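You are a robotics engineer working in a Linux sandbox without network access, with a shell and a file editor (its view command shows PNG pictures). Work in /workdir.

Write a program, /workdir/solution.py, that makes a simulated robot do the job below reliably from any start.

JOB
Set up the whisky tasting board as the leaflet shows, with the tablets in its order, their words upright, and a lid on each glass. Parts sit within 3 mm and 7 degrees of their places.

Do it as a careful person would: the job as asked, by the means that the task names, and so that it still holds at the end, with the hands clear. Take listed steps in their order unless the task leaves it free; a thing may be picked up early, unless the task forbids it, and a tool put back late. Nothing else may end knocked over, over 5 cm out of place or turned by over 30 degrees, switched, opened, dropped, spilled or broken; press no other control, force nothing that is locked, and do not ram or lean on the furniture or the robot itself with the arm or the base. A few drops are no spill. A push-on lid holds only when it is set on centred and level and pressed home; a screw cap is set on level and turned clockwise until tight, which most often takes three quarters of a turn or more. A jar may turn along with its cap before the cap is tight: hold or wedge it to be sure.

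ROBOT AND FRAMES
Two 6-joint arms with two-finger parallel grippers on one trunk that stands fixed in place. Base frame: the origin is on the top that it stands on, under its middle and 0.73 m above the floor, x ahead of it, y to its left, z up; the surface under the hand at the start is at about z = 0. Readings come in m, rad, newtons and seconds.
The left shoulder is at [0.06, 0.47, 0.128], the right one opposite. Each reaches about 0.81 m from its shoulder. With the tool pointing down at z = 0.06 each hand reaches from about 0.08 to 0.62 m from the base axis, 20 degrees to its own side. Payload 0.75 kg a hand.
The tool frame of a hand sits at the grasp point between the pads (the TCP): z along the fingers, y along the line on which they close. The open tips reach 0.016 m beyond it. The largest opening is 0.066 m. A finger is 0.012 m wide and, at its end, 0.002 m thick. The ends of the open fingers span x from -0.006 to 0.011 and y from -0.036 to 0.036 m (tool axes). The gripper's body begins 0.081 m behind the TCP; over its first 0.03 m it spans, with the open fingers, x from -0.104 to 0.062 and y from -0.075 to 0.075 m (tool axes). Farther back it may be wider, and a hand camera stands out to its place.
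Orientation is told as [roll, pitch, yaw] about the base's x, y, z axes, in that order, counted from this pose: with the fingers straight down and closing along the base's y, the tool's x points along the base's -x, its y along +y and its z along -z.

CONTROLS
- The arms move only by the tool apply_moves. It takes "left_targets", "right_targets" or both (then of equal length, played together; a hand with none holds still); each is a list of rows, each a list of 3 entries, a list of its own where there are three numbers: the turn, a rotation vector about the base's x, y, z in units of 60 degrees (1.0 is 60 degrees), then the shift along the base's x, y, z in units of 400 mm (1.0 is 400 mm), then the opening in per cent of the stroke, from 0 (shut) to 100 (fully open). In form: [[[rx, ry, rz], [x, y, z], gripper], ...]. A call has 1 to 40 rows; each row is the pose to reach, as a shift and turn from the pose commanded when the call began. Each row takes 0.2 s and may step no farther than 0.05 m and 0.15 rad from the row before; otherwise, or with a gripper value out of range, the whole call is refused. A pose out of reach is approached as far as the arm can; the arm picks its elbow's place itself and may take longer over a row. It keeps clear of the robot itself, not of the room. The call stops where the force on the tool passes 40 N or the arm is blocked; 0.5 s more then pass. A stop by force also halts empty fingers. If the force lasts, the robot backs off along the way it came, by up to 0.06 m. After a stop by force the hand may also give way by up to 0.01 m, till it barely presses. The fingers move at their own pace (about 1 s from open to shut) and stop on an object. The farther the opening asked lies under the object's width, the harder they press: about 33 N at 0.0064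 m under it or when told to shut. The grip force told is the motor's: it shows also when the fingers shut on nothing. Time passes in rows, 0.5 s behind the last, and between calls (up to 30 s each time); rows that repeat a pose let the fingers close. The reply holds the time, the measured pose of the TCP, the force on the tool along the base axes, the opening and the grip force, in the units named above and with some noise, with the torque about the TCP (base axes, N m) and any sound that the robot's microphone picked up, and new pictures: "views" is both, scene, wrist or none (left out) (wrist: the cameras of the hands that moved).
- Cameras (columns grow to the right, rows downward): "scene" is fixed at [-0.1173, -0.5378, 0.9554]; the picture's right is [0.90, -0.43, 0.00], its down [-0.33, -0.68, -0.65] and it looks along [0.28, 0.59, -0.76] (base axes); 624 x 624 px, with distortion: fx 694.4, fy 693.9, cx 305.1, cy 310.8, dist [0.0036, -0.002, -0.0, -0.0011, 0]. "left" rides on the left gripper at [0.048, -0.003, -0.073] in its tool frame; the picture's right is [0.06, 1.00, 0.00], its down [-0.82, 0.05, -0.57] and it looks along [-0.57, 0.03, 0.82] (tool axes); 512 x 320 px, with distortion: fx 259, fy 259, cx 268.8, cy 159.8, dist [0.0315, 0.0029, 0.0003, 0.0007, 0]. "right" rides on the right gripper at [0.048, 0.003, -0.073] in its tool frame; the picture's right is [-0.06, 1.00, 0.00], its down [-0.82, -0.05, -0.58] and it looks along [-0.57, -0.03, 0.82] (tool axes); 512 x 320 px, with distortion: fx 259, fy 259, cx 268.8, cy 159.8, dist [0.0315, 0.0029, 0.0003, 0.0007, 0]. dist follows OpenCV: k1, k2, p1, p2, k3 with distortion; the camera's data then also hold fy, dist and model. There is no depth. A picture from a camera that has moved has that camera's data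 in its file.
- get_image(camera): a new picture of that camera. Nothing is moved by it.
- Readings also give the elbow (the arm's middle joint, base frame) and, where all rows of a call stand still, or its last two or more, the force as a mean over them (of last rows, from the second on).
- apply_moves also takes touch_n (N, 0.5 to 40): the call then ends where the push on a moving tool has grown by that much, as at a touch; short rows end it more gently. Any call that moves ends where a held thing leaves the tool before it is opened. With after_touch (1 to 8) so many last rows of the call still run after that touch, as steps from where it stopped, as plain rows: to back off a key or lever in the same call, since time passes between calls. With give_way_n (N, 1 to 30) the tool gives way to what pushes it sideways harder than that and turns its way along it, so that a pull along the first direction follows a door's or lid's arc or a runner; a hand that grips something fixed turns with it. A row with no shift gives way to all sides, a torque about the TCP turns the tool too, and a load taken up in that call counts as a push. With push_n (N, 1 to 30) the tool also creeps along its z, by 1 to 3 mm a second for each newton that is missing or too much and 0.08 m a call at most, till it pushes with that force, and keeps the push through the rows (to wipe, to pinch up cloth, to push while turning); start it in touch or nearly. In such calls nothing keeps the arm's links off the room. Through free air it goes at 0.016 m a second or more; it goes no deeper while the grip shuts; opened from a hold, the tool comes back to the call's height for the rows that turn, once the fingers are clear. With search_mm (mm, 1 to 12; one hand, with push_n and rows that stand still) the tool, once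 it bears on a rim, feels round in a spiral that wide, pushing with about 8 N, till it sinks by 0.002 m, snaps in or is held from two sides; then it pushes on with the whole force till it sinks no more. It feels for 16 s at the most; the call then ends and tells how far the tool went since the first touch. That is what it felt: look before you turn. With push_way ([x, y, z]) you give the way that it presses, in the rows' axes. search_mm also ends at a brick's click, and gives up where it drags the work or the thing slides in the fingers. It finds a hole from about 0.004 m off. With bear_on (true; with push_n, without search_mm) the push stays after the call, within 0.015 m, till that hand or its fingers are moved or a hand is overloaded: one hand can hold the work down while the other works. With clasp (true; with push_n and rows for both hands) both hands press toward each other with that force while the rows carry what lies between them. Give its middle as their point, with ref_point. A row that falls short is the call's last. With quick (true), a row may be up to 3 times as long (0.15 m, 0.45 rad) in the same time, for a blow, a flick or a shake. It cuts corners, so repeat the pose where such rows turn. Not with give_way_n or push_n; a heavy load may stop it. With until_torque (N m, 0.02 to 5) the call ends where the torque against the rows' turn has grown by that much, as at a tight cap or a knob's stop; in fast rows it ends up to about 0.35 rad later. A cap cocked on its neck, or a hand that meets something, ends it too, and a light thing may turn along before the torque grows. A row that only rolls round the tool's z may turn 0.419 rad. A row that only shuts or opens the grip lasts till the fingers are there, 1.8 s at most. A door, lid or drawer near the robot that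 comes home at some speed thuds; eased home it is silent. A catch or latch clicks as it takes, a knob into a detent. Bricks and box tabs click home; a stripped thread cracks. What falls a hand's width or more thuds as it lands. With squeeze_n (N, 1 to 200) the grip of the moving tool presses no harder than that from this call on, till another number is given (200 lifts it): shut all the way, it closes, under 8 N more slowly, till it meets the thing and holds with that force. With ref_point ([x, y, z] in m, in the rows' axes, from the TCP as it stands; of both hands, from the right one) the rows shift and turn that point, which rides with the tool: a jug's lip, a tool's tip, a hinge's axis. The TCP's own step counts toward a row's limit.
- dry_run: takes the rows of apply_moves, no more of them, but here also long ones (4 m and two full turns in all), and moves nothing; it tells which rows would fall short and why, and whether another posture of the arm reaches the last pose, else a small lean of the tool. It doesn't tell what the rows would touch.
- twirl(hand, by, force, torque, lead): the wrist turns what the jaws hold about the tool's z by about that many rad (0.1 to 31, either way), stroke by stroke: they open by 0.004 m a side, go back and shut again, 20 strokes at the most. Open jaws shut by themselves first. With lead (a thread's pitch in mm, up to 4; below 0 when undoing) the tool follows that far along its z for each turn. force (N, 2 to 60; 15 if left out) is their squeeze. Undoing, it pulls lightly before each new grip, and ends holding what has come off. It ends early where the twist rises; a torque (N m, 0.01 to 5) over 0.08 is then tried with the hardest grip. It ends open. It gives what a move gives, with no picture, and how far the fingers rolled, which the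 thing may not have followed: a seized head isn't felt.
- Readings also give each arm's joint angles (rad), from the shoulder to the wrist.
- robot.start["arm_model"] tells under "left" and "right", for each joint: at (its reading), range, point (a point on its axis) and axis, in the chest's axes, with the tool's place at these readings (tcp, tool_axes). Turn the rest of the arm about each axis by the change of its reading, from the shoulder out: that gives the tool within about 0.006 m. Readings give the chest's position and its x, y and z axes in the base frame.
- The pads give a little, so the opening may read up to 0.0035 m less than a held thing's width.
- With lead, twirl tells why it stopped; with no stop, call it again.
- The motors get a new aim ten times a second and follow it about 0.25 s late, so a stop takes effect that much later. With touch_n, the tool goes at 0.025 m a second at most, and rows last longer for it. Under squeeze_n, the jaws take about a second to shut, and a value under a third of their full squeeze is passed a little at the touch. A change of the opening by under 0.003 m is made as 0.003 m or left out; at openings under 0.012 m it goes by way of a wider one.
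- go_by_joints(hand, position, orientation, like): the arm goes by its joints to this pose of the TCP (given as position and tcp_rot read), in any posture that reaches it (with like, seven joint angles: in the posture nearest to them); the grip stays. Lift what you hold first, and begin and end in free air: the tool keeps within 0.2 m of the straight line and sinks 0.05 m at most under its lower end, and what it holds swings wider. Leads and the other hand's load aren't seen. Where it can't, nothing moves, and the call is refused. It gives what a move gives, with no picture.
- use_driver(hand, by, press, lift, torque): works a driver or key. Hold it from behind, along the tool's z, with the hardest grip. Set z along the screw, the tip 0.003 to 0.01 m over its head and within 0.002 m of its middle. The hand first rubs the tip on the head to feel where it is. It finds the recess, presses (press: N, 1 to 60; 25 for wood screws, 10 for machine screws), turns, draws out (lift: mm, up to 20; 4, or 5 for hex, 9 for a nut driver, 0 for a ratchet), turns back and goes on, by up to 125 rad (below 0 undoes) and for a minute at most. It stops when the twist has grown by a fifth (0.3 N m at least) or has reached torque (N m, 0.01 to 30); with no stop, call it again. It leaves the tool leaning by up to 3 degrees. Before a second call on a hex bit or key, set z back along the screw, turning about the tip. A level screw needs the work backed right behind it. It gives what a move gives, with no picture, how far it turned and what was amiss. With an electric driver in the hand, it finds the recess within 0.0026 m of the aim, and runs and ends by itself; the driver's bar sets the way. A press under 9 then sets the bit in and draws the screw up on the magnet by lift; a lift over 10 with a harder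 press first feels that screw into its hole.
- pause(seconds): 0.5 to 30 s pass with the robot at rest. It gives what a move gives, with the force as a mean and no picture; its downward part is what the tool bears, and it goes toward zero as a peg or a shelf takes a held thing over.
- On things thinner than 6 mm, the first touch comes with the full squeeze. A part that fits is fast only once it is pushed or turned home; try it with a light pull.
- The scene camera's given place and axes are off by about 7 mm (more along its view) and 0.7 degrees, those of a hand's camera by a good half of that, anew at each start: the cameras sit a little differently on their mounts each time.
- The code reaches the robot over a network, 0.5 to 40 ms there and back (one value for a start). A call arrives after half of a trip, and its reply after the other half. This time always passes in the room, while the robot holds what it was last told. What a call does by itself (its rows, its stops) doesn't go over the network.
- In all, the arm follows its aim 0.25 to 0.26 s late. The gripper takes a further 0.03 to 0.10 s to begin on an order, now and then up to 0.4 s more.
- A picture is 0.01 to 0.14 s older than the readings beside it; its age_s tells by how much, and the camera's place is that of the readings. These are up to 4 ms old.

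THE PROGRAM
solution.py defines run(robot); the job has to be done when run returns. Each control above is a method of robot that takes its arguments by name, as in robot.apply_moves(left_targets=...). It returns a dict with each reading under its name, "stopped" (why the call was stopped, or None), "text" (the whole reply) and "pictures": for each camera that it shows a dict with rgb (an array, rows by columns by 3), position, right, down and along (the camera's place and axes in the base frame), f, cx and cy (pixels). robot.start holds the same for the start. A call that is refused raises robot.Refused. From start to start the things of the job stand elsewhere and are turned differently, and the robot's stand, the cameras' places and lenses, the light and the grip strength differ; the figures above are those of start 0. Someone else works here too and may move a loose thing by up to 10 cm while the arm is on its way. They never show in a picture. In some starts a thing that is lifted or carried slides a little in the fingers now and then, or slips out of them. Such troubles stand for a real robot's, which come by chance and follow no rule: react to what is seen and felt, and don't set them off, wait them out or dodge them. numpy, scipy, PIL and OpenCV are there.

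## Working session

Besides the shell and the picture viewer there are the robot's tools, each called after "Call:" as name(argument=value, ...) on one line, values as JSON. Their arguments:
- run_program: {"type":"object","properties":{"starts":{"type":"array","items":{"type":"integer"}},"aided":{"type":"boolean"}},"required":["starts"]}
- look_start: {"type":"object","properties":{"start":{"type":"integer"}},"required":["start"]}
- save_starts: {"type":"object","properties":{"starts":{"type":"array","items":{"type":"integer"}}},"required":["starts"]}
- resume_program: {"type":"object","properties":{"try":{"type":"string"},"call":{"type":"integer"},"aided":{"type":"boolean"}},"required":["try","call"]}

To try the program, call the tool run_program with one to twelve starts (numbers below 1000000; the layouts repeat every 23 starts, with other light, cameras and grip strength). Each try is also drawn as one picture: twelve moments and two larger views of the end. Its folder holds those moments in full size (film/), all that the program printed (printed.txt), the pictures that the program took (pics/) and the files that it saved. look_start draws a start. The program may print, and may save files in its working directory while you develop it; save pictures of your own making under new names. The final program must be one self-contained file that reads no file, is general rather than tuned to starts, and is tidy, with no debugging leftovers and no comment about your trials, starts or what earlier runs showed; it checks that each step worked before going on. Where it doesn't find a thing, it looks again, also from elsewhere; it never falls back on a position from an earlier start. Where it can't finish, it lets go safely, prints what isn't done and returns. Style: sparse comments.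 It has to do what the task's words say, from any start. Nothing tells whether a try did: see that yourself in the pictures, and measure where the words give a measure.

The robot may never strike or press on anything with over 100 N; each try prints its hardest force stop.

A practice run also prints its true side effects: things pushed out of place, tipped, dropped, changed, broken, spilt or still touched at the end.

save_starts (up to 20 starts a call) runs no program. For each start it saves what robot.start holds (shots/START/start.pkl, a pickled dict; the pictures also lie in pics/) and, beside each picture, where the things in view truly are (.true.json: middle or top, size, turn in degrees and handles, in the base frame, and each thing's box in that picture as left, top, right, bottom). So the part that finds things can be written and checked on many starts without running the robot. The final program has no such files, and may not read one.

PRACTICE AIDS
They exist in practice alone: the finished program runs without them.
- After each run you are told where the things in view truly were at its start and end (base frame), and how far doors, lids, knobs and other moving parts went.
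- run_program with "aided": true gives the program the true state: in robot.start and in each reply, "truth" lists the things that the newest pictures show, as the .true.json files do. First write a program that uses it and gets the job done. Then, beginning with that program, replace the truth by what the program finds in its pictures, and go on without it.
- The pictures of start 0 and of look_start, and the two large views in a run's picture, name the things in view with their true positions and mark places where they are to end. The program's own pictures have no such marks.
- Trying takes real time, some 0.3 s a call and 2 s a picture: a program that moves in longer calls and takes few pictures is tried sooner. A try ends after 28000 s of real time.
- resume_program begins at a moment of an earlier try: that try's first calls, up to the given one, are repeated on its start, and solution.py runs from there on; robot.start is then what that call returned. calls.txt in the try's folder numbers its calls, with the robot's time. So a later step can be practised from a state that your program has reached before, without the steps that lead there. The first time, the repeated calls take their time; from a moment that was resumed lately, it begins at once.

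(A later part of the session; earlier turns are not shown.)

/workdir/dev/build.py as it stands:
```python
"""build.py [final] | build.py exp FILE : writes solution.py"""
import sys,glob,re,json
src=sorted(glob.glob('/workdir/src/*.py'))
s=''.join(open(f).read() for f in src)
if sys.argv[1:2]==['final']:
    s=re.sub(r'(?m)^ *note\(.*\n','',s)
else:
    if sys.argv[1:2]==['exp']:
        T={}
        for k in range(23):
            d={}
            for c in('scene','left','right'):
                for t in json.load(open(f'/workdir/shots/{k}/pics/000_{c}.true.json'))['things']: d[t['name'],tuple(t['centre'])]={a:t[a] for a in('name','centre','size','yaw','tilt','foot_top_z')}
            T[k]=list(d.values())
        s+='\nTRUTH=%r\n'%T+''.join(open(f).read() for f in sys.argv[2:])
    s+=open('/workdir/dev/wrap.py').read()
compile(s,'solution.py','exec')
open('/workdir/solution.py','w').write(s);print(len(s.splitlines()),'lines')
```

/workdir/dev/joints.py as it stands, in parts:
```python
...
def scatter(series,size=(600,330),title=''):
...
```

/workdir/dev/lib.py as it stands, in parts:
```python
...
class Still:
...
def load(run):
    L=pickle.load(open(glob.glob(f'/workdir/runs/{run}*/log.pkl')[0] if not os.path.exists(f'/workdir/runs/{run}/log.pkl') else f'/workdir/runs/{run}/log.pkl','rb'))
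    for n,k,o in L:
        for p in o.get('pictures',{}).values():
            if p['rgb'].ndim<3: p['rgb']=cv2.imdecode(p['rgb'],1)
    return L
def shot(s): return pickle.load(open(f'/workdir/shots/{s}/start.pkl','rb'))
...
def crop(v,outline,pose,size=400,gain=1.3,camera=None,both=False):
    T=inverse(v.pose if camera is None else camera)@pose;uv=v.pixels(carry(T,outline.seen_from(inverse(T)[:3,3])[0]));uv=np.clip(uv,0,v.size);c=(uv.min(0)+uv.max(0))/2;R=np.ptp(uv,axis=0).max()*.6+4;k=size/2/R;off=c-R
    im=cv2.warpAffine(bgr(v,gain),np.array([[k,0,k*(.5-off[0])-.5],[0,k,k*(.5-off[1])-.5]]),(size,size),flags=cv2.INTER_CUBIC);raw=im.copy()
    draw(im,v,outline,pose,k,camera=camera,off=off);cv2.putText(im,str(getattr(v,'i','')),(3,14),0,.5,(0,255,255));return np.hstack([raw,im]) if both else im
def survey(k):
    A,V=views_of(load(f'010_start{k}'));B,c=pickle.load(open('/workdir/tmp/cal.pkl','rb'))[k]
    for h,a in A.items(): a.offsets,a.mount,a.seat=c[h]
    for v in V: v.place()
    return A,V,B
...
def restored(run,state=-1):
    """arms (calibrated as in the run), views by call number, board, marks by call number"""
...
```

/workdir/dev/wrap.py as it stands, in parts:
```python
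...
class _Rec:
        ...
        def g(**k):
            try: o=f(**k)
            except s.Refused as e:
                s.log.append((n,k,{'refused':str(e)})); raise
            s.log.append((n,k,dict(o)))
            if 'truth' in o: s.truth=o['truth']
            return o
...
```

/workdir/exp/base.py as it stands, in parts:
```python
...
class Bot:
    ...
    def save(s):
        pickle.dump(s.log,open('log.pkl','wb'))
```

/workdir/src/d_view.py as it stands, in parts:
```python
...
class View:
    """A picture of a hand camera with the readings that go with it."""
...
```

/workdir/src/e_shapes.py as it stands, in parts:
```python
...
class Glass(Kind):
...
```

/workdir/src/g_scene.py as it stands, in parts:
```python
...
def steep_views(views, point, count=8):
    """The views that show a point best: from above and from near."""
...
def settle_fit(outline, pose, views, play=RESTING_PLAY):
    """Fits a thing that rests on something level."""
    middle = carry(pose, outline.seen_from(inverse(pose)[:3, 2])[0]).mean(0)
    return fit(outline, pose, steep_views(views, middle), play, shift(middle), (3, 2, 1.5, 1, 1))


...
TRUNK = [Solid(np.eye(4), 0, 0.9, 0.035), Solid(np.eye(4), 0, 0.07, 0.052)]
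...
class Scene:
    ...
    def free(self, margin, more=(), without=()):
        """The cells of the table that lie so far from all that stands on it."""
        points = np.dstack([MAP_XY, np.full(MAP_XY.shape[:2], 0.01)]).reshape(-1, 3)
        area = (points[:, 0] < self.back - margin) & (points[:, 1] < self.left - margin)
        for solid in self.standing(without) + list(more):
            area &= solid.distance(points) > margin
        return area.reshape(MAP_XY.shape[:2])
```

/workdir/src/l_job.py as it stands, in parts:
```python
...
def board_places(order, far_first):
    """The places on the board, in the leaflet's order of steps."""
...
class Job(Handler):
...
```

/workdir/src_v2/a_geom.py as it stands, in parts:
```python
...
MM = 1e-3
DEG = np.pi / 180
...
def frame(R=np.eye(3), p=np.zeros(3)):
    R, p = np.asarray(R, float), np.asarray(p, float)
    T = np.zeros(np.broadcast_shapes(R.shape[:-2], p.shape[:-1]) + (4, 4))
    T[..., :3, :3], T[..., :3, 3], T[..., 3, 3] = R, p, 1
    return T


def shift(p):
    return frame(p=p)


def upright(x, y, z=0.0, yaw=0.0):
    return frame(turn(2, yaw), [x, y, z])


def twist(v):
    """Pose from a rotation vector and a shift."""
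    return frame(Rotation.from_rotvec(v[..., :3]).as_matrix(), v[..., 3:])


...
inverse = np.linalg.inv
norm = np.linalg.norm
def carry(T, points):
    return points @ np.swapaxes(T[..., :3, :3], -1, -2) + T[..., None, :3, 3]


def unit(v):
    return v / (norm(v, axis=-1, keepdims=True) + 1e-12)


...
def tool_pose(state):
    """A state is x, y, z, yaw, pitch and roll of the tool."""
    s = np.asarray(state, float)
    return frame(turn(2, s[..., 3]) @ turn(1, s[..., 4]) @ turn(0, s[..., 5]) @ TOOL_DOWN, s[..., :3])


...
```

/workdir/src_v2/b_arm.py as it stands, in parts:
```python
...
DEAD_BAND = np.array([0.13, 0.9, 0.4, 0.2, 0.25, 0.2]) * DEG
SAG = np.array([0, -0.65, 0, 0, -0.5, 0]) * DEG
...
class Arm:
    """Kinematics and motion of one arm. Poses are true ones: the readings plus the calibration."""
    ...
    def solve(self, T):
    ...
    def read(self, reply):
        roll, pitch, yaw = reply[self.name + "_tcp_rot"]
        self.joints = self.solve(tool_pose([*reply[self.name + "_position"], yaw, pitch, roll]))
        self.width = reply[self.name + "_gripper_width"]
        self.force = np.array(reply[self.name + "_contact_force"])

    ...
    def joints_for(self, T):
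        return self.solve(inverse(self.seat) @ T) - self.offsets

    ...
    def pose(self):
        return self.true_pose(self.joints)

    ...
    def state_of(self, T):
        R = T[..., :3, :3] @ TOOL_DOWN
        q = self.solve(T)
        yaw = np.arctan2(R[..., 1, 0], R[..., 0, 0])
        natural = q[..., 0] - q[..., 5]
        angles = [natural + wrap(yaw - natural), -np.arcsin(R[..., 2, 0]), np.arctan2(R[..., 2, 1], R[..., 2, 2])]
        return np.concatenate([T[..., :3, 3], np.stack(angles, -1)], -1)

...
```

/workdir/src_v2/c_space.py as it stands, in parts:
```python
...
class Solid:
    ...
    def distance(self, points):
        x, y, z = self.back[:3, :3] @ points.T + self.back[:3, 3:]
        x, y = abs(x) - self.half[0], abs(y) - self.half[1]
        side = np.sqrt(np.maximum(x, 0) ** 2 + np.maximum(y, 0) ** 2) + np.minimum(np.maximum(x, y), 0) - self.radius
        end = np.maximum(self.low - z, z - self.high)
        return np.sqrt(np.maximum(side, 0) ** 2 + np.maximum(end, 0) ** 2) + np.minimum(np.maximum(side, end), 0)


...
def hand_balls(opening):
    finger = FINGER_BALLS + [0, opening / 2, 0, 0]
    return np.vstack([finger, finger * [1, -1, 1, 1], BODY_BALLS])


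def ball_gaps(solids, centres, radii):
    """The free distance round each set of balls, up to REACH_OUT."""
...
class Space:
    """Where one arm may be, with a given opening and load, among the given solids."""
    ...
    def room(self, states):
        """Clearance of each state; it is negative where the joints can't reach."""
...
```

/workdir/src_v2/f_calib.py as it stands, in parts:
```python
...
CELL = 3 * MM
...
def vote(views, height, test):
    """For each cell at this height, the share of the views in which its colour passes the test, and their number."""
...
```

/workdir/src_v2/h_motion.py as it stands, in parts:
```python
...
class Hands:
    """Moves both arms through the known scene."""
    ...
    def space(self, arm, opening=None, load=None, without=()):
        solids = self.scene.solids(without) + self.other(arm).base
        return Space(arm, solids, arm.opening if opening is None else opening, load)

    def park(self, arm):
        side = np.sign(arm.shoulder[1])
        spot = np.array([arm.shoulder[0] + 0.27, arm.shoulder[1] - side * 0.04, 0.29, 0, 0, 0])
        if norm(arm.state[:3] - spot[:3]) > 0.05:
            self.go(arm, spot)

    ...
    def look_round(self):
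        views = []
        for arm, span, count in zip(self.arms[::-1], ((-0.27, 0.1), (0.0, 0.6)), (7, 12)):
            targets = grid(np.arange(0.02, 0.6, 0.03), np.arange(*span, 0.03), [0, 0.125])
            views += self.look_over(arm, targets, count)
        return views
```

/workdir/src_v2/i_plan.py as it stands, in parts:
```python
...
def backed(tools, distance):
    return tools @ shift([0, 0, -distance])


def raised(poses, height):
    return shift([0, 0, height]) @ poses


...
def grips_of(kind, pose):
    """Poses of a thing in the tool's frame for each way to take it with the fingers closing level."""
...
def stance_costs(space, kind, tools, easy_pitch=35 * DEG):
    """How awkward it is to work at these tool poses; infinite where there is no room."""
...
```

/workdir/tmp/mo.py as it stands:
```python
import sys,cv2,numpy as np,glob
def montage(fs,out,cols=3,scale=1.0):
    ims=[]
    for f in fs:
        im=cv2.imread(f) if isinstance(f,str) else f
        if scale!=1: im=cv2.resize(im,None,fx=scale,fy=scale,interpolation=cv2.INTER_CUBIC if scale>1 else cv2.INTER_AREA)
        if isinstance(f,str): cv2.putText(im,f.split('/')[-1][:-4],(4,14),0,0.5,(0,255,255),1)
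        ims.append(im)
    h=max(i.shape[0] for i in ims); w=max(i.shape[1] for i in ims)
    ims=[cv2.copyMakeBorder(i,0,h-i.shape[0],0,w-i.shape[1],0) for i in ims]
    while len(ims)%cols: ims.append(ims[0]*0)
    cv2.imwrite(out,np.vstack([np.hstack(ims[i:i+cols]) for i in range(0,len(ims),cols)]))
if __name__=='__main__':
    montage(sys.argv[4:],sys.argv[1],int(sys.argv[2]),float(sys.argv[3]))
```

```bash
cd /workdir && cat > tmp/a2.py <<'E'
exec(open('dev/lib.py').read())
for run in sorted(glob.glob('runs/015_*')):
  L=pickle.load(open(run+'/log.pkl','rb'));R=Still(L[0][2])
  for h in('left','right'):
    a=Arm(R,h);cmd=a.command.copy();q0=a.joints;D=[];last=a.joints
    for i,(n,k,o) in enumerate(L[1:66],1):
        if h+'_targets' in k:
            rows=k[h+'_targets'];r=rows[-1];cmd=frame(Rotation.from_rotvec(np.array(r[0])*60*DEG).as_matrix()@cmd[:3,:3],cmd[:3,3]+np.array(r[1])*.4);a.read(o)
            if len(rows)>1: D.append((cmd,a.joints))
    C=np.array([d[0] for d in D]);Q=np.array([d[1] for d in D])
    def res(x):
        T=shift(x[3:6]*MM)@C@twist(np.r_[x[:3]*DEG,0,0,0]);return np.r_[((a.solve(T)-Q-SAG)/DEAD_BAND).ravel()]
    s=least_squares(res,np.zeros(6),loss='soft_l1');print(run[9:],h[0],np.array(L[0][2][h+'_position']),np.array(L[0][2][h+'_tcp_rot'])/DEG,(q0/DEG).round(),'off',s.x.round(1),'rms %.1f %.1f'%(np.median(abs(res(s.x*0))),np.median(abs(s.fun))))
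E
python3 tmp/a2.py
```

```text
start55 l [0.28 0.31 0.34] [0.4 0.4 0. ] [-36. -14.  84.   0. 110. -36.] off [ 0.5 -0.9 -0.1 -0.3  0.6  1. ] rms 1.9 0.9
start55 r [ 0.4  -0.47  0.2 ] [-0.06  0.63  0.23] [ 0. -4. 99. -0. 85. -0.] off [ 0.1 -1.1  0.1  0.7  1.2  2.8] rms 2.4 1.0
start56 l [0.32 0.34 0.31] [0.34 0.52 0.  ] [-26. -11.  86.   0. 106. -26.] off [ 0.4 -0.8  0.1  0.  -0.   1.2] rms 1.9 0.9
start56 r [0.29 0.01 0.21] [-0.8   0.4   0.11] [ 64.  46.  21.   0. 114.  64.] off [-1.4 -0.6  0.1  0.1 -0.2 10.6] rms 4.7 1.0
start57 l [0.3  0.4  0.26] [ 0.29  0.4  -0.11] [-15. -20. 104.   0.  97. -15.] off [ 0.2 -0.7  0.1  0.8 -1.1  0.6] rms 2.0 1.0
start57 r [ 0.4  -0.47  0.2 ] [0.11 0.69 0.23] [-0. -4. 99.  0. 85. -0.] off [-0.1 -1.   0.1  1.2  1.7  2.8] rms 2.1 1.0
start58 l [0.33 0.36 0.3 ] [ 0.17  0.52 -0.11] [-22. -11.  88.  -0. 103. -22.] off [ 0.4 -0.8  0.2 -0.1 -0.2  2.5] rms 2.1 0.9
start58 r [ 0.4  -0.47  0.2 ] [-0.17  0.63  0.23] [ 0. -4. 99. -0. 85. -0.] off [-0.  -1.1  0.1  0.4  0.8  3.5] rms 2.2 0.9
start59 l [0.32 0.41 0.26] [0.17 0.52 0.11] [-12. -17. 102.   0.  95. -12.] off [ 0.2 -0.9  0.1  0.7 -1.3  1.7] rms 2.6 1.0
start59 r [0.29 0.01 0.21] [-0.69  0.29  0.11] [ 64.  48.  16.  -0. 117.  64.] off [-1.4 -0.6  0.1  0.1 -1.2 11. ] rms 4.8 0.9
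start60 l [0.36 0.46 0.24] [0.   0.63 0.11] [ -3. -12. 101.  -0.  92.  -3.] off [ 0.1 -1.1  0.1  1.  -0.8  2.3] rms 3.0 0.9
start60 r [0.29 0.01 0.21] [-0.8   0.4   0.11] [ 64.  49.  14.   0. 118.  64.] off [-1.4 -0.6  0.1  0.2 -0.9 11.2] rms 5.0 0.8
start61 l [0.31 0.47 0.34] [0.11 0.4  0.  ] [  0. -17.  86.   0. 112.   0.] off [ 0.  -0.8 -0.   0.1 -0.6  1.2] rms 2.0 1.0
start61 r [0.29 0.   0.21] [-0.92  0.4   0.11] [ 64.  43.  26.  -0. 112.  64.] off [-1.4 -0.6  0.1 -0.2 -0.1 10.9] rms 4.0 1.0
start62 l [0.26 0.33 0.34] [0.29 0.29 0.  ] [-35. -18.  87.   0. 111. -35.] off [ 0.5 -0.8  0.  -0.1  0.3  0.2] rms 1.7 0.9
start62 r [ 0.4  -0.47  0.2 ] [-0.11  0.57  0.4 ] [ 0. -4. 99. -0. 85. -0.] off [-0.  -1.1  0.   1.6  1.7  3.3] rms 2.1 0.8
start63 l [0.38 0.42 0.29] [0.11 0.52 0.  ] [ -8.  -6.  86.   0. 101.  -8.] off [ 0.1 -0.9  0.  -0.1 -0.4  3.1] rms 2.6 0.9
start63 r [ 0.4  -0.47  0.2 ] [ 0.11  0.57 -0.17] [-0. -4. 99.  0. 85.  0.] off [ 0.  -1.   0.1  0.4  0.6  3.4] rms 2.5 0.9
start64 l [0.31 0.32 0.31] [0.17 0.4  0.  ] [-31. -12.  87.  -0. 105. -31.] off [ 0.3 -0.8  0.1 -0.1  0.2  2.4] rms 2.5 0.9
start64 r [ 0.4  -0.47  0.2 ] [0.   0.63 0.23] [-0. -4. 99. -0. 85. -0.] off [-0.1 -1.   0.   0.9  0.6  4.1] rms 2.3 1.1
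```

```bash
cd /workdir && cat >> dev/lib.py <<'E'
def delta(A,B): return np.r_[Rotation.from_matrix(B[:3,:3]@A[:3,:3].T).as_rotvec()/DEG,(B-A)[:3,3]/MM].round(1)
def mark(*a): return ''
def dump(w): return ' '.join('%s%s'%(t.name,(t.pose[:3,3]/MM).round().astype(int)) for t in w.scene.things)
def surveyed(run,quiet=True):
    """a Job as it was after the survey, worked out anew from the run's views and calibration"""
    global note
    A,V,B,K=restored(run,0);N=open(f'/workdir/runs/{run}/notes.txt').read().splitlines();n=int([l for l in N if 'STATE' in l][0].split()[0])
    L=load(run);J=Job(Still(L[0][2]));J.arms=[A['left'],A['right']];J.lens={a:View(a,L[0][2]['pictures'][a.name]) for a in J.arms}
    for a in J.arms: a.read(L[n][2])
    W=[v for i,v in V.items() if i<=n];J.look_round=lambda:W;J.calibrate=lambda v:0;J.scene.board=B;old=note
    if quiet: note=lambda*a:0
    J.survey();note=old;J.places=board_places(J.order,J.scene.board[1,0]<0);J.V,J.K,J.W=V,K,W
    return J
E
cat > tmp/a3.py <<'E'
exec(open('dev/lib.py').read())
J=surveyed('015_start59');S=J.scene;print(dump(J),S.back,S.left);g=max(S.things,key=lambda t:t.pose[0,3]);a=J.arms[0]
for s in S.fixed[:5]: print((np.array(s.bounds)/MM).round().ravel())
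S.things=[g];sp=J.space(a,Glass.opening,without=[g]);G=grips_of(Glass,g.pose);T=g.pose@inverse(G);st=a.state_of(T);r=sp.room(st);c=stance_costs(sp,Glass,T)
for i in np.argsort(-r)[:14]:
    gaps=[round(float(ball_gaps([s],carry(T[i],sp.balls[:,:3])[None],sp.balls[:,3])[0]/MM)) for s in sp.solids];k=np.argmin(gaps)
    print((st[i,3:5]/DEG).round(),round(r[i]/MM,1),(sp.room(a.state_of(np.stack([backed(T[i],.068),backed(T[i],.034),raised(T[i],.035)])))/MM).round(),c[i].round(1),(a.joints_for(T[i])/DEG).round(),k,gaps[k])
E
python3 tmp/a3.py
```

```text
blue tablet[217 337   5] red tablet[215 198   5] yellow tablet[216 268   5] glass[ 382 -119    1] glass[444 513   2] lid[178 -71   0] lid[ 88 225  -2] lid[270 -72   0] jug[133  79   1] glass[ 219 -400   26] 0.6900000000000006 0.5680000000000011
[454. -43. -19. 668. 387. 266.]
[564. -44.  -2. 687. 381. 202.]
[ 478. -585.  -19.  663. -165.  269.]
[ 589. -586.    2.  683. -165.  204.]
[201. 301.  -0. 233. 374.  15.]
[-90.  20.] 50.0 [50. 50. 50.] 0.4 [ -4.  12. 106.  22.  67.  77.] 0 50
[ 45. -48.] 50.0 [48. 50. 44.] 2.0 [ -13.    1.  133.   72.   42. -112.] 0 50
[ 75. -48.] 50.0 [50. 50. 50.] 2.0 [ -16.   13.  116.   55.   67. -121.] 0 50
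[-105.   40.] 50.0 [50. 50. 50.] 1.3 [-14.  11. 115.  47.  64.  67.] 0 50
[-90.  30.] 50.0 [50. 50. 50.] 0.8 [ -9.  14. 107.  32.  70.  67.] 0 50
[ 60. -48.] 50.0 [50. 50. 49.] 2.0 [ -16.    7.  125.   63.   55. -116.] 0 50
[-120.   30.] 50.0 [50. 50. 50.] 0.8 [ -8.   5. 119.  37.  52.  90.] 0 50
[-120.   40.] 50.0 [50. 50. 50.] 1.4 [-13.   6. 123.  52.  52.  74.] 0 50
[-105.   30.] 50.0 [50. 50. 50.] 0.8 [ -9.   9. 113.  36.  61.  78.] 0 50
[-135.   40.] 50.0 [50. 50. 50.] 1.4 [-10.   0. 130.  56.  40.  84.] 0 50
[-105.   20.] 50.0 [50. 50. 50.] 0.4 [ -4.   8. 111.  23.  60.  90.] 0 50
[ 90. -40.] 49.7 [50. 50. 35.] 1.4 [ -13.   16.  107.   41.   74. -120.] 0 50
[-135.   48.] 48.4 [48. 50. 50.] 1.9 [-14.   2. 134.  72.  43.  67.] 21 48
[ 75. -40.] 48.3 [50. 50. 34.] 1.4 [ -13.   11.  115.   47.   64. -112.] 26 48
```

View /workdir/shots/13/pics/000_scene.png

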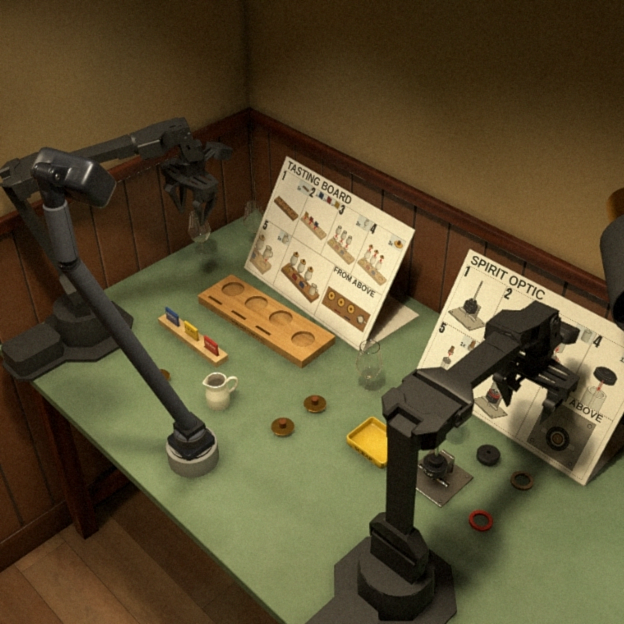

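```bash
cd /workdir && grep -h "found? glass\|lying?" runs/015_start59/notes.txt runs/015_start55/notes.txt runs/013_start9/notes.txt | cut -c1-100; grep -h "found? " runs/01[345]*/notes.txt | awk '{k=$3;n=NF;s=$(n-1);p=$n; if(!(k in a)||s<a[k])a[k]=s; if(!(k in b)||p<b[k])b[k]=p} END{for(k in a)print k,a[k],b[k]}'; cat > tmp/a4.py <<'E'
exec(open('dev/lib.py').read())
J=surveyed('015_start59');S=J.scene
p=upright(.569,.446);near=steep_views(J.W,p[:3,3]+Z*.1);print(len(near),[(v.pose[:3,3]/MM).round() for v in near])
c=vote(J.W,0.,is_table)[1];i,j=int((.569+.06)/CELL),int((.446+.62)/CELL);print(c[i,j],J.free(.008)[i,j]);f=settle_fit(Glass.outline,p,J.W);print(f.support,f.pose[:3,3])
montage([crop(v,Glass.outline,f.pose,260) for v in near]+[crop(v,Glass.side_outline,S.things[-1].pose,260) for v in steep_views(J.W,S.things[-1].middle)][:3],'tmp/a.png',6)
E
python3 tmp/a4.py
```

```text
67 found? glass [ 381. -119.] 0.58 0.68
67 found? glass [444. 514.] 0.55 0.62
67 found? glass [570. 445.] 0.50 0.44
67 lying? glass [ 285. -344.] 18 0.30 0.42
67 lying? glass [ 279. -383.] 1 0.28 0.55
67 lying? glass [636. 487.] 8 0.26 0.45
67 lying? glass [ 309. -377.] 7 0.24 0.55
68 found? glass [492. -62.] 0.57 0.72
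68 found? glass [384. 493.] 0.56 0.82
68 found? glass [  27. -353.] 0.31 0.20
68 lying? glass [330. 460.] 33 0.31 0.69
68 lying? glass [-57. -92.] 24 0.29 0.43
68 lying? glass [ 363. -290.] 6 0.28 0.46
68 lying? glass [ 345. -323.] 18 0.27 0.49
68 found? glass [384. 490.] 0.58 0.66
68 found? glass [492. -62.] 0.56 0.65
68 found? glass [ 390. -287.] 0.31 0.09
68 lying? glass [330. 460.] 33 0.31 0.75
68 lying? glass [-60. -89.] 24 0.29 0.39
68 lying? glass [ 363. -290.] 6 0.27 0.38
68 lying? glass [ 336. -329.] 27 0.26 0.44
lid 0.53 0.71
glass 0.28 0.09
jug 0.47 0.48
3 [array([423., 536., 393.]), array([404., 321., 393.]), array([322., 175., 395.])]
5.0 True
0.42998281803749905 [0.57 0.44 0.  ]
```

View /workdir/tmp/a.png

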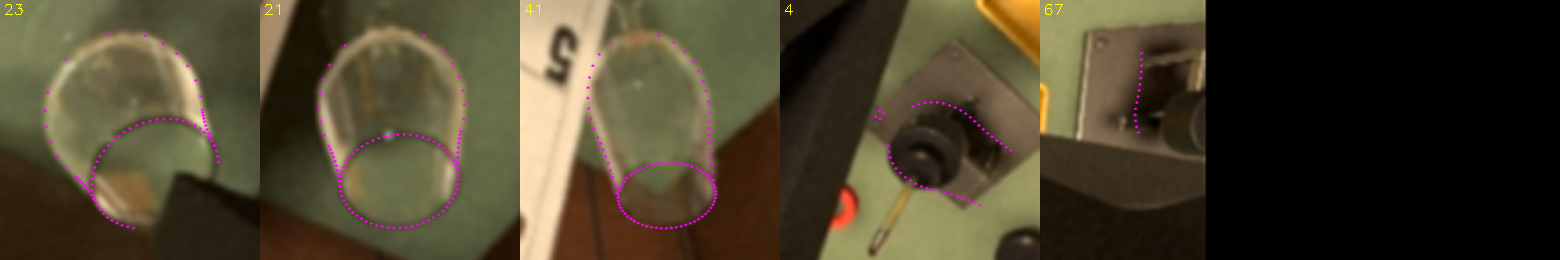

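```bash
cd /workdir && awk '$1>=441 && $1<=462' runs/015_start57/notes.txt | grep -v step | cut -c1-170; echo; awk '$1>=245 && $1<=272' runs/015_start62/notes.txt | grep -v step| cut -c1-130;echo; awk '$1>=226 && $1<=290' runs/015_start63/notes.txt | grep -v step| cut -c1-130; python3 dev/show.py 015_start57 444 280 -s 1 -c 2; cp tmp/a.png tmp/b.png;  python3 dev/show.py 015_start62 247 252 -s 1 -c 2; cp tmp/a.png tmp/c.png; python3 dev/show.py 015_start63 237 241 243 249 257 265 -s 1 -c 3;python3 -c "
import cv2,numpy as np
a,b,c=[cv2.imread('tmp/%s.png'%x) for x in 'abc'];w=a.shape[1];t=np.hstack([b,c[:,512:]]);cv2.imwrite('tmp/a.png',np.vstack([t[:,:w],a]))"
```

```text
441 refit lid [0.97, 0.97] 70 [ 0.1 -0.3 -0.3  0.5 -0.4 -0.6] 
441 board [1.0, 1.0] 44 [-0.   0.   0.  -0.2 -0.3 -0.2] 
441 PLACED lid [ 0.4  0.2 -0.2  0.7 -0.1 -1.2]
441 MOVE jug right 0.98 pitch 10.00 9.88 from [194.   -55.07   1.67] to [367.34 -12.76  14.  ] True
444 refit jug [0.24, 0.26] 96 [ 0.  -0.  -0.4 -1.   0.2 -0. ] 
444 TROUBLE the jug is not where it was
459 found? jug [ 135. -122.] 0.49 0.80
459 STATE red tablet[325 154   9] yellow tablet[325 234   9] blue tablet[326  74   9] glass[384  73  14] glass[383 234  14] glass[383 154  14] lid[383 154 132] lid[384  7
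459 MOVE jug right 0.99 pitch 10.00 10.03 from [ 136.53 -121.77    1.75] to [367.34 -12.76  14.  ] True
461 refit jug [0.89, 0.88] 95 [-0.   0.  -0.5  0.4 -0.2  0.1] 

245 refit glass [0.91, 0.91] 84 [-0.  -0.  -0.  -0.1 -0.1 -0.8] 
245 board [1.0, 1.0] 51 [ 0.  -0.   0.2 -1.   0.7  0.1] 
245 PLACED glass [-0.2 -0.3  0.4 -1.   0.4 -0.5]
245 MOVE glass left 3.49 pitch -30.00 -30.00 from [440.31 -52.31   1.24] to [426.77 341.51  14.  ] True
247 refit glass [0.78, 0.77] 94 [ 0.  -0.2  0.1  1.5 -1.  -0.6] 
252 refit glass [0.31, 0.44] 91 [ 0.2 -0.3  0.   1.8 -0.4  1.3] 
252 TROUBLE the glass is not where it was
269 refit lid [0.85, 0.87] 136 [ 0.1  0.1 -0.  -0.4 -0.2  0.1] 
269 refit lid [0.97, 0.96] 409 [ 0.2  0.   0.  -0.3  0.3 -0.8] 
269 refit jug [0.9, 0.89] 208 [-0.   0.1  0.5  0.3 -0.4  0. ] 
269 found? glass [441. -53.] 0.60 0.84
269 STATE yellow tablet[370 355   9] blue tablet[332 200   9] red tablet[351 278   9] glass[408 264  14] glass[389 186  14] lid[13
269 MOVE glass left 3.48 pitch -30.00 -29.96 from [441.05 -52.35   0.28] to [426.77 341.51  14.  ] True
272 refit glass [0.81, 0.81] 94 [ 0.  -0.4  0.1  2.2 -1.5 -0.2] 

226 refit glass [0.91, 0.92] 86 [ 0.  -0.  -0.  -0.3 -0.3 -1.3] 
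226 board [1.0, 1.0] 68 [-0.  -0.   0.1  0.1 -0.2 -0.1] 
226 PLACED glass [-0.  -0.1 -0.  -0.1 -0.4 -0.9]
226 MOVE glass left 0.04 pitch 0.00 0.01 from [442.35 455.5    0.97] to [369.09 218.97  14.  ] True
228 refit glass [0.94, 0.94] 86 [ 0.  -0.1  0.   0.8 -1.3 -1.6] 
238 refit glass [0.75, 0.75] 51 [-0.1 -0.   0.   0.4 -0.4  1.4] 
238 in tool [ 0.1  0.8 -0.3  1.1 -0.1 -4. ]
239 gripped 55.40 18.80 [-0.7 -0.3 -0.3 -0.6 -0.3 -2.7]
241   slid? 0.13 69 0.28 105 [ 16.4  10.1   0.2 -16.1  26.   -9.2]
241 in hand glass 0.35 105 [ 15.4   9.8   0.3 -15.2  23.9  -9.1] 55.60 
243   slid? 0.32 105 0.32 105 [ 0.  0. -0. -0.  0. -0.]
243 in hand glass 0.42 105 [-0.4 -0.3 -0.   0.5 -0.9 -0.1] 55.60 
243 board [1.0, 1.0] 15 [-0.  -0.  -0.1 -0.1 -0.   0. ] 
249   slid? 0.25 105 0.26 106 [ 1.2  0.5  0.  -0.7  1.6  0. ]
249 in hand glass 0.34 105 [ 0.3 -0.5 -0.1  1.9 -1.9 -2.4] 53.60 
249 board [1.0, 1.0] 15 [ 0.  -0.   0.   0.1  0.  -0. ] 
257   slid? 0.22 106 0.31 101 [-12.7  -9.3   0.4  15.4 -18.9  -1.9]
257 in hand glass 0.42 101 [-13.4  -9.2   0.4  16.6 -22.1  -2.3] 53.60 
257 DOWN 9.33 3.78 [-13.6  -9.5   0.2  17.7 -22.2   7. ] [-2.2 -0.3  1.7]
259   slid? 0.33 98 0.32 108 [  2.8  -1.   -0.    6.8  -6.3 -10.2]
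259 in hand glass 0.40 98 [-0.3  0.   0.   0.4 -0.6 -0.4] 53.60 
259 board [1.0, 1.0] 24 [0.  0.  0.  0.5 0.  0. ] 
265   slid? 0.27 96 0.42 100 [ 2.9  1.5 -0.1 -2.1  4.1  6.7]
265 in hand glass 0.53 100 [ 2.4  1.5 -0.  -2.   3.6  6.7] 53.60 
265 board [0.95, 0.95] 19 [-0.   0.   0.   0.3 -0.1  0.1] 
277   slid? 0.34 100 0.35 102 [ 0.6  1.   0.1 -0.7  0.3 -0.7]
277 in hand glass 0.41 100 [ 0.1  0.1 -0.  -0.4  0.6  0. ] 53.60 
277 DOWN 7.59 3.72 [ 1.5  0.9  0.1 -0.  -0.5  7.8] [-1.7  1.9  1.4]
279   slid? 0.37 102 0.26 108 [17.3  7.4 -0.5 -5.9 18.3  3.4]
279 in hand glass 0.49 102 [ 0.   0.3  0.  -0.1 -0.4 -1. ] 53.60 
279 board [0.95, 0.95] 19 [-0.  -0.  -0.   0.6  0.1  0.1] 
```

View /workdir/tmp/a.png

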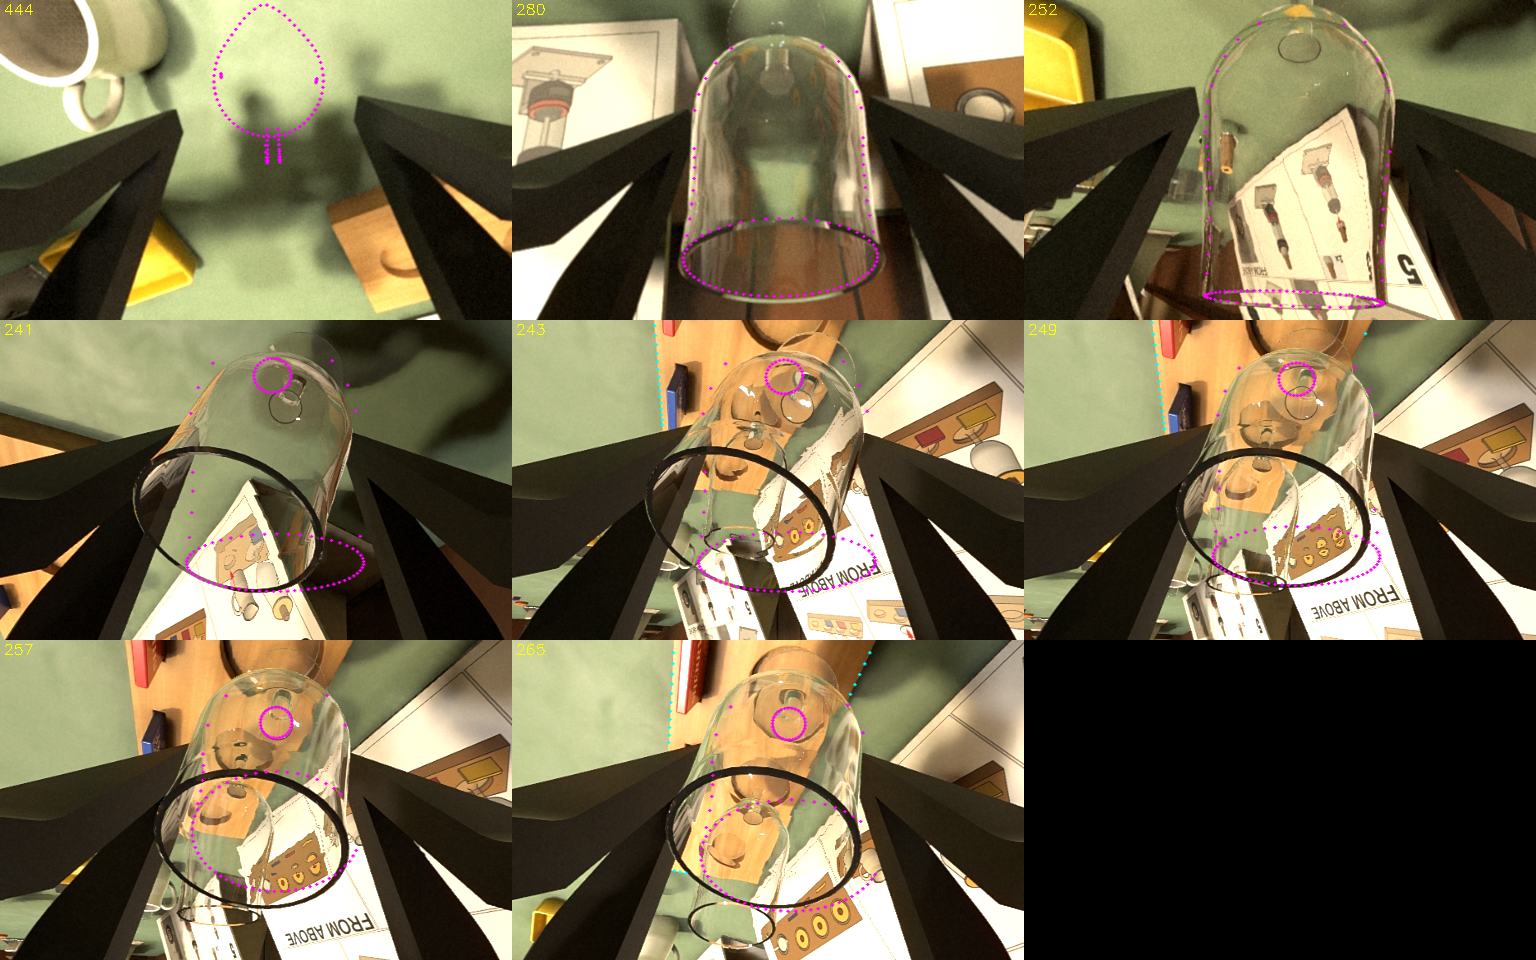

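```bash
cd /workdir && cat > exp/dry.py <<'E'

def run(robot):
    import pickle
    H=Hands(robot);out=[];rng=np.random.default_rng(1)
    for a in H.arms:
        r=robot.start
        o=robot.go_by_joints(hand=a.name,position=r[a.name+'_position'],orientation=r[a.name+'_tcp_rot'],like=r[a.name+'_joint angles'])
        print(o['text'][:600] if a.name=='left' else '',o['time_s'],np.array(o[a.name+'_position'])-r[a.name+'_position'],np.array(o[a.name+'_joint angles'])-r[a.name+'_joint angles'])
        a.read(o)
    H.look_round()
    for a in H.arms: H.park(a)
    for a,n in zip(H.arms,(700,300)):
        for k in range(n):
            if a.name=='left':
                ang=rng.uniform(-130,30)*DEG;rad=rng.uniform(.1,.2);p=np.r_[a.shoulder[:2]+rad*np.array([np.cos(ang),np.sin(ang)]),rng.choice([.025,.04,.085])]
            else:
                ang=rng.uniform(-100,60)*DEG;rad=rng.uniform(.07,.18);p=np.r_[rad*np.array([np.cos(ang),np.sin(ang)]),rng.choice([.025,.04,.085])];ang=np.arctan2(*(p-a.shoulder)[1::-1])
            for _ in range(30):
                s=np.r_[p,ang+rng.uniform(-2.5,2.5),rng.uniform(-40,40)*DEG,0];room=Space(a,TRUNK,.05).room(s)
                if -.006<room<.03: break
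            else: continue
            rows=[]
            mid=s.copy();mid[2]=.25;mid[:2]=(a.shoulder[:2]+.27*unit(p[:2]-a.shoulder[:2])) if a.name=='left' else [.27,-.1];mid[4]=0
            half=(mid+a.state)/2
            for T in tool_pose([half,mid,s]):
                rows.append([(Rotation.from_matrix(T[:3,:3]@a.command[:3,:3].T).as_rotvec()/(60*DEG)).tolist(),((T-a.command)[:3,3]/.4).tolist(),75])
            try: o=robot.dry_run(**{a.name+'_targets':rows})
            except robot.Refused as e: o={'text':'REF '+str(e)}
            out.append((a.name,s,room,o['text'],[k for k in o]))
    pickle.dump(out,open('dry.pkl','wb'))
E
python3 dev/build.py exp exp/dry.py
```

```text
1850 lines
```

Call:
run_program(starts=[59])

```text
start 59: the program ran to its end; ended at 118 s after 1011 calls; force stops 0; side effects: none; picture: runs/016_start59/film.png
truly, at the start (base frame, m): tasting board middle [0.373, 0.202, 0.012], turned -87.0 degrees; nosing glass middle [0.565, 0.449, 0.063], turned -18.0 degrees; nosing lid middle [0.269, -0.069, 0.013], turned -109.0 degrees; yellow tablet middle [0.213, 0.27, 0.027], turned -90.0 degrees; nosing glass middle [0.439, 0.517, 0.063], turned -164.0 degrees; nosing lid middle [0.085, 0.226, 0.013], turned 170.0 degrees; red tablet middle [0.213, 0.2, 0.027], turned -90.0 degrees; nosing glass middle [0.382, -0.115, 0.063], turned -171.0 degrees; nosing lid middle [0.177, -0.068, 0.013], turned -92.0 degrees; blue tablet middle [0.213, 0.34, 0.027], turned -90.0 degrees; little jug middle [0.141, 0.076, 0.034], turned -25.0 degrees; scrap tray middle [0.278, -0.235, 0.011], turned -90.0 degrees; tasting board leaflet middle [0.56, 0.177, 0.133], turned -93.0 degrees; corked nut middle [0.408, -0.26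, 0.021], turned 90.0 degrees; sight glass middle [0.408, -0.33, 0.026], turned 90.0 degrees
truly, at the end (base frame, m): tasting board middle [0.373, 0.202, 0.012], turned -87.0 degrees; nosing glass middle [0.565, 0.449, 0.063], turned -18.0 degrees; nosing lid middle [0.269, -0.069, 0.013], turned -109.0 degrees; yellow tablet middle [0.213, 0.27, 0.027], turned -90.0 degrees; nosing glass middle [0.439, 0.517, 0.063], turned -164.0 degrees; nosing lid middle [0.085, 0.226, 0.013], turned 170.0 degrees; red tablet middle [0.213, 0.2, 0.027], turned -90.0 degrees; nosing glass middle [0.382, -0.115, 0.063], turned -171.0 degrees; nosing lid middle [0.177, -0.068, 0.013], turned -92.0 degrees; blue tablet middle [0.213, 0.34, 0.027], turned -90.0 degrees; little jug middle [0.141, 0.076, 0.034], turned -25.0 degrees; optic top middle [0.408, -0.41, 0.01], turned 90.0 degrees; sight glass middle [0.408, -0.33, 0.026], turned 90.0 degrees; new seal middle [0.278, -0.49, 0.004], turned 90.0 degrees; perished seal middle [0.408, -0.49, 0.004], turned 90.0 degrees; optic leaflet middle [0.577, -0.37, 0.133], turned -90.0 degrees
time_s: 0.8
left_position: [0.3234, 0.4134, 0.2551]
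left_tcp_rot: [0.003, 0.009, 0.002]
left_contact_force: [-0.1, 0.0, 1.8]
left_moment: [-0.04, 0.02, 0.02]
left_gripper_width: 0.0659
left_grip_force: 0.1
left_joint angles: [0.213, -0.288, 0.0, 1.785, -0.002, 1.655, 0.215]
left_elbow: [0.0318, 0.476, 0.433]
right_position: [0.2899, 0.009, 0.2143]
right_tcp_rot: [-0.012, 0.005, 0.002]
right_contact_force: [1.0, 0.7, -0.5]
right_moment: [-0.14, 0.09, 0.02]
right_gripper_width: 0.0659
right_grip_force: 0.0
right_joint angles: [1.124, 0.869, 0.0, 0.223, 0.002, 2.063, 1.122]
right_elbow: [0.176, - 0.8 [ 2.e-04 -1.e-04  0.e+00] [0. 0. 0. 0. 0. 0. 0.]
 1.5 [ 0.0002  0.0007 -0.0122] [ 0.    -0.003  0.     0.054  0.    -0.024 -0.001]
```

```bash
cd /workdir && cat > tmp/d1.py <<'E'
exec(open('dev/lib.py').read())
import re,collections
D=pickle.load(open('runs/016_start59/dry.pkl','rb'))
print(len(D),D[0][3][:500],D[0][4])
print(collections.Counter((d[0],re.sub(r'[-\d.]+','#',d[3])[:170]) for d in D).most_common(8))
E
python3 tmp/d1.py; sed -i "s#runs/015_\*#runs/016_*#; s#cmd=a.command.copy();q0#cmd=a.command.copy();q0#" tmp/a2.py; python3 tmp/a2.py
```

```text
969 left hand would fall short: row 3 (row 3: the arm would meet the robot's body; short by 0.016 m and 0.035 rad; no clear posture reaches the last pose from here; it does with the tool turned by [0.087, 0.227, -0.087] rad about the base axes) ['stopped', 'text', 'left hand would fall short', 'pictures']
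[(('right', 'every row is in reach'), 226), (('left', "left hand would fall short: row # (row #: the arm would meet the robot's body; short by # m and # rad; no clear posture reaches the last pose from here)"), 220), (('left', 'every row is in reach'), 217), (('left', "left hand would fall short: row # (row #: the arm would meet the robot's body; short by # m and # rad; no clear posture reaches the last pose from here; it does with the "), 173), (('right', 'right hand would fall short: row #, # (row #: joint # at its end (# is at the shoulder); short by # m and # rad; another posture of the arm reaches the last pose)'), 44), (('left', 'left hand would fall short: row #, # (row #: joint # at its end (# is at the shoulder); short by # m and # rad; no clear posture reaches the last pose from here; it does '), 25), (('left', 'left hand would fall short: row #, # (row #: joint # at its end (# is at the shoulder); short by # m and # rad; no clear posture reaches the last pose from here)'), 19), (('left', 'left hand would fall short: row #, # (row #: joint # at its end (# is at the shoulder); short by # m and # rad; another posture of the arm reaches the last pose)'), 16)]Traceback (most recent call last):
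  File "/workdir/tmp/a2.py", line 8, in <module>
    rows=k[h+'_targets'];r=rows[-1];cmd=frame(Rotation.from_rotvec(np.array(r[0])*60*DEG).as_matrix()@cmd[:3,:3],cmd[:3,3]+np.array(r[1])*.4);a.read(o)
                                                                                                                                              ~~~~~~^^^
  File "/workdir/src/b_arm.py", line 58, in read
    roll, pitch, yaw = reply[self.name + "_tcp_rot"]
                       ~~~~~^^^^^^^^^^^^^^^^^^^^^^^^
KeyError: 'left_tcp_rot'
```

```bash
cd /workdir && sed -i "s/if h+'_targets' in k:/if h+'_targets' in k and n=='apply_moves':/" tmp/a2.py && python3 tmp/a2.py; cat > tmp/d2.py <<'E'
exec(open('dev/lib.py').read())
import re,collections
D=pickle.load(open('runs/016_start59/dry.pkl','rb'));H=Hands(Still(shot(13)))
for a,solids in zip(H.arms,(H.arms[0].base,TRUNK)):
    R=[]
    for n,s,room,t,_ in D:
        if n==a.name and ('every' in t or re.search(r"short: row 3 \(row 3: the arm would meet",t)):
            m=re.search(r'short by ([\d.]+)',t);T=tool_pose(s);B=hand_balls(.05);P=carry(T,B[:,:3]);d=np.array([x.distance(P)-B[:,3] for x in solids]);i,j=np.unravel_index(d.argmin(),d.shape)
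            R.append((d.min()/MM,float(m.group(1))/MM if m else -1,i,j,*s[2:5],*(a.solve(T)/DEG),*(P[j]-(a.shoulder*[1,1,0] if a.name=='left' else 0))))
    R=np.array(R);print(a.name,len(R));np.save('tmp/dry_%s.npy'%a.name,R)
    for lo in range(-6,36,4):
        k=(R[:,0]>=lo)&(R[:,0]<lo+4);print(lo,k.sum(),(R[k,1]>=0).sum(),np.percentile(R[k,1],[50,90,100]) if k.any() else '')
    k=(R[:,0]>14)&(R[:,1]>2);print(R[k][:14].round(2))
E
python3 tmp/d2.py
```

```text
start59 l [0.32 0.41 0.26] [0.17 0.52 0.11] [-12. -17. 102.   0.  95. -12.] off [ 0.  -0.1  0.   0.4 -0.7 -2.1] rms 1.2 1.0
start59 r [0.29 0.01 0.21] [-0.69  0.29  0.11] [ 64.  48.  16.  -0. 117.  64.] off [ 0.   0.   0.2  0.4  0.3 -1.5] rms 1.0 0.7
left 611
-6 84 78 [32. 58. 76.]
-2 65 58 [32.  56.8 74. ]
2 65 52 [26.  48.8 74. ]
6 78 62 [22.5 44.3 61. ]
10 56 42 [16.5 30.  37. ]
14 56 32 [ 6. 29. 36.]
18 65 27 [-1.  22.6 28. ]
22 68 27 [-1. 18. 30.]
26 63 15 [-1.   8.8 21. ]
30 5 1 [-1.   8.6 15. ]
34 0 0 
[[  27.57    8.      1.     42.      0.02   -0.99   -0.51   56.02  -10.45  151.94  -33.19   55.71  136.      0.09    0.07    0.12]
 [  24.76    7.      1.     42.      0.04   -1.64    0.14   14.22  -23.18  152.32   10.08   48.83  101.48    0.11    0.05    0.13]
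 [  18.89   27.      1.     41.      0.02   -0.47    0.4   -90.05  -14.21  152.65  -25.     55.18  -45.99   -0.02   -0.11    0.12]
 [  23.82   10.      1.     36.      0.04   -0.83    0.07   12.28  -22.41  151.41    4.34   53.12   57.      0.11    0.01    0.14]
 [  24.22    8.      1.     35.      0.08   -1.79   -0.16   33.35  -30.53  147.15   -6.76   70.1   138.59    0.09    0.07    0.15]
 [  18.34    9.      1.     42.      0.04   -2.69   -0.2   -55.1   -22.85  152.64  -14.59   52.93  107.85    0.04   -0.1     0.14]
 [  17.78   17.      1.     17.      0.08    1.06   -0.39  -66.06  -27.12  147.64   18.36   74.18 -134.4     0.06   -0.08    0.15]
 [  26.79   13.      1.     14.      0.08    0.81    0.65   13.44  -12.83  142.    -19.4    83.59  -25.25    0.11    0.01    0.15]
 [  29.83    5.      0.     27.      0.02   -1.28    0.18  -17.73  -15.85  150.6    10.72   51.48   48.63    0.14   -0.02    0.03]
 [  15.35    9.      0.      7.      0.04   -0.34    0.32  -40.86  -15.46  148.13   -7.25   64.62  -17.2     0.09   -0.08    0.03]
 [  23.92   18.      1.      7.      0.08   -2.06    0.6  -118.32  -14.12  141.87   -0.29   86.67   -0.41   -0.02   -0.1     0.08]
 [  22.21    6.      1.     41.      0.02   -0.18   -0.2  -105.66  -19.25  153.65   15.21   47.65 -105.71   -0.03   -0.11    0.12]
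 [  15.06   36.      0.      8.      0.02   -0.45    0.55  -78.37   -9.7   152.21  -28.26   60.87  -33.7    -0.05   -0.11    0.03]
 [  25.27    5.      1.     36.      0.02   -2.51   -0.29  -88.93  -25.05  159.17  -22.56   38.12   71.55   -0.05   -0.11    0.11]]
right 247
-6 35 8 [-1.  19.8 35. ]
-2 28 9 [-1.  29.3 76. ]
2 28 3 [-1.   0.5 63. ]
6 20 0 [-1. -1. -1.]
10 31 1 [-1. -1. 25.]
14 22 0 [-1. -1. -1.]
18 19 0 [-1. -1. -1.]
22 28 0 [-1. -1. -1.]
26 24 0 [-1. -1. -1.]
30 0 0 
34 2 0 [-1. -1. -1.]
[]
```

```bash
cd /workdir && cat > tmp/d3.py <<'E'
exec(open('dev/lib.py').read())
import re
from scipy.optimize import minimize
D=pickle.load(open('runs/016_start59/dry.pkl','rb'));H=Hands(Still(shot(13)));a=H.arms[0];S=[];y=[]
for n,s,room,t,_ in D:
    if n=='left' and ('every' in t or re.search(r"short: row 3 \(row 3: the arm would meet",t)):
        m=re.search(r'short by ([\d.]+)',t);S.append(s);y.append(float(m.group(1))/MM if m else -1)
S=np.array(S);y=np.array(y);T=tool_pose(S);bad=y>=0;Q=a.solve(T)/DEG
def r(p): return norm(carry(T,np.array([p])*MM)[:,0,:2]-a.shoulder[:2],axis=1)/MM
F=dict(tcp=r([0,0,0]),f=r([0,0,-45]),mid=r([0,0,-90]),mid2=r([0,0,-130]),wr=r([0,0,-186]),q2=-Q[:,2],cam=r([48,0,-80]),back=r([-85,0,-110]))
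for k,f in F.items():
    th=np.sort(f);e=[((f<t)!=bad).sum() for t in th];print(k,min(e),th[np.argmin(e)],'largest bad',np.sort(f[bad])[-3:])
import matplotlib;matplotlib.use('Agg');import matplotlib.pyplot as P
R=np.load('tmp/dry_left.npy')
fig,ax=P.subplots(1,3,figsize=(15,5))
for x,(u,v) in zip(ax,((F['tcp'],F['wr']),(F['mid'],R[:,0]),(F['f'],Q[:,2]))): x.scatter(u,v,c=np.where(bad,y,np.nan),cmap='autumn_r',s=12);x.scatter(u[~bad],v[~bad],c='b',s=10)
P.tight_layout();P.savefig('tmp/a.png',dpi=80)
E
python3 tmp/d3.py
```

```text
tcp 160 172.74837604365305 largest bad [199.   199.6  199.82]
f 168 161.09722099330705 largest bad [182.09 183.87 187.3 ]
mid 192 175.06853982431062 largest bad [182.27 183.42 184.49]
mid2 208 201.1404179997969 largest bad [202.98 204.92 206.97]
wr 208 240.241606853253 largest bad [236.51 238.29 239.26]
q2 211 -141.06609459054144 largest bad [-140.69 -140.39 -139.88]
cam 199 195.84107469922486 largest bad [204.01 204.37 210.38]
back 210 255.85778716069063 largest bad [257.66 258.36 260.78]Traceback (most recent call last):
  File "/workdir/tmp/d3.py", line 13, in <module>
    import matplotlib;matplotlib.use('Agg');import matplotlib.pyplot as P
    ^^^^^^^^^^^^^^^^^
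ModuleNotFoundError: No module named 'matplotlib'
```

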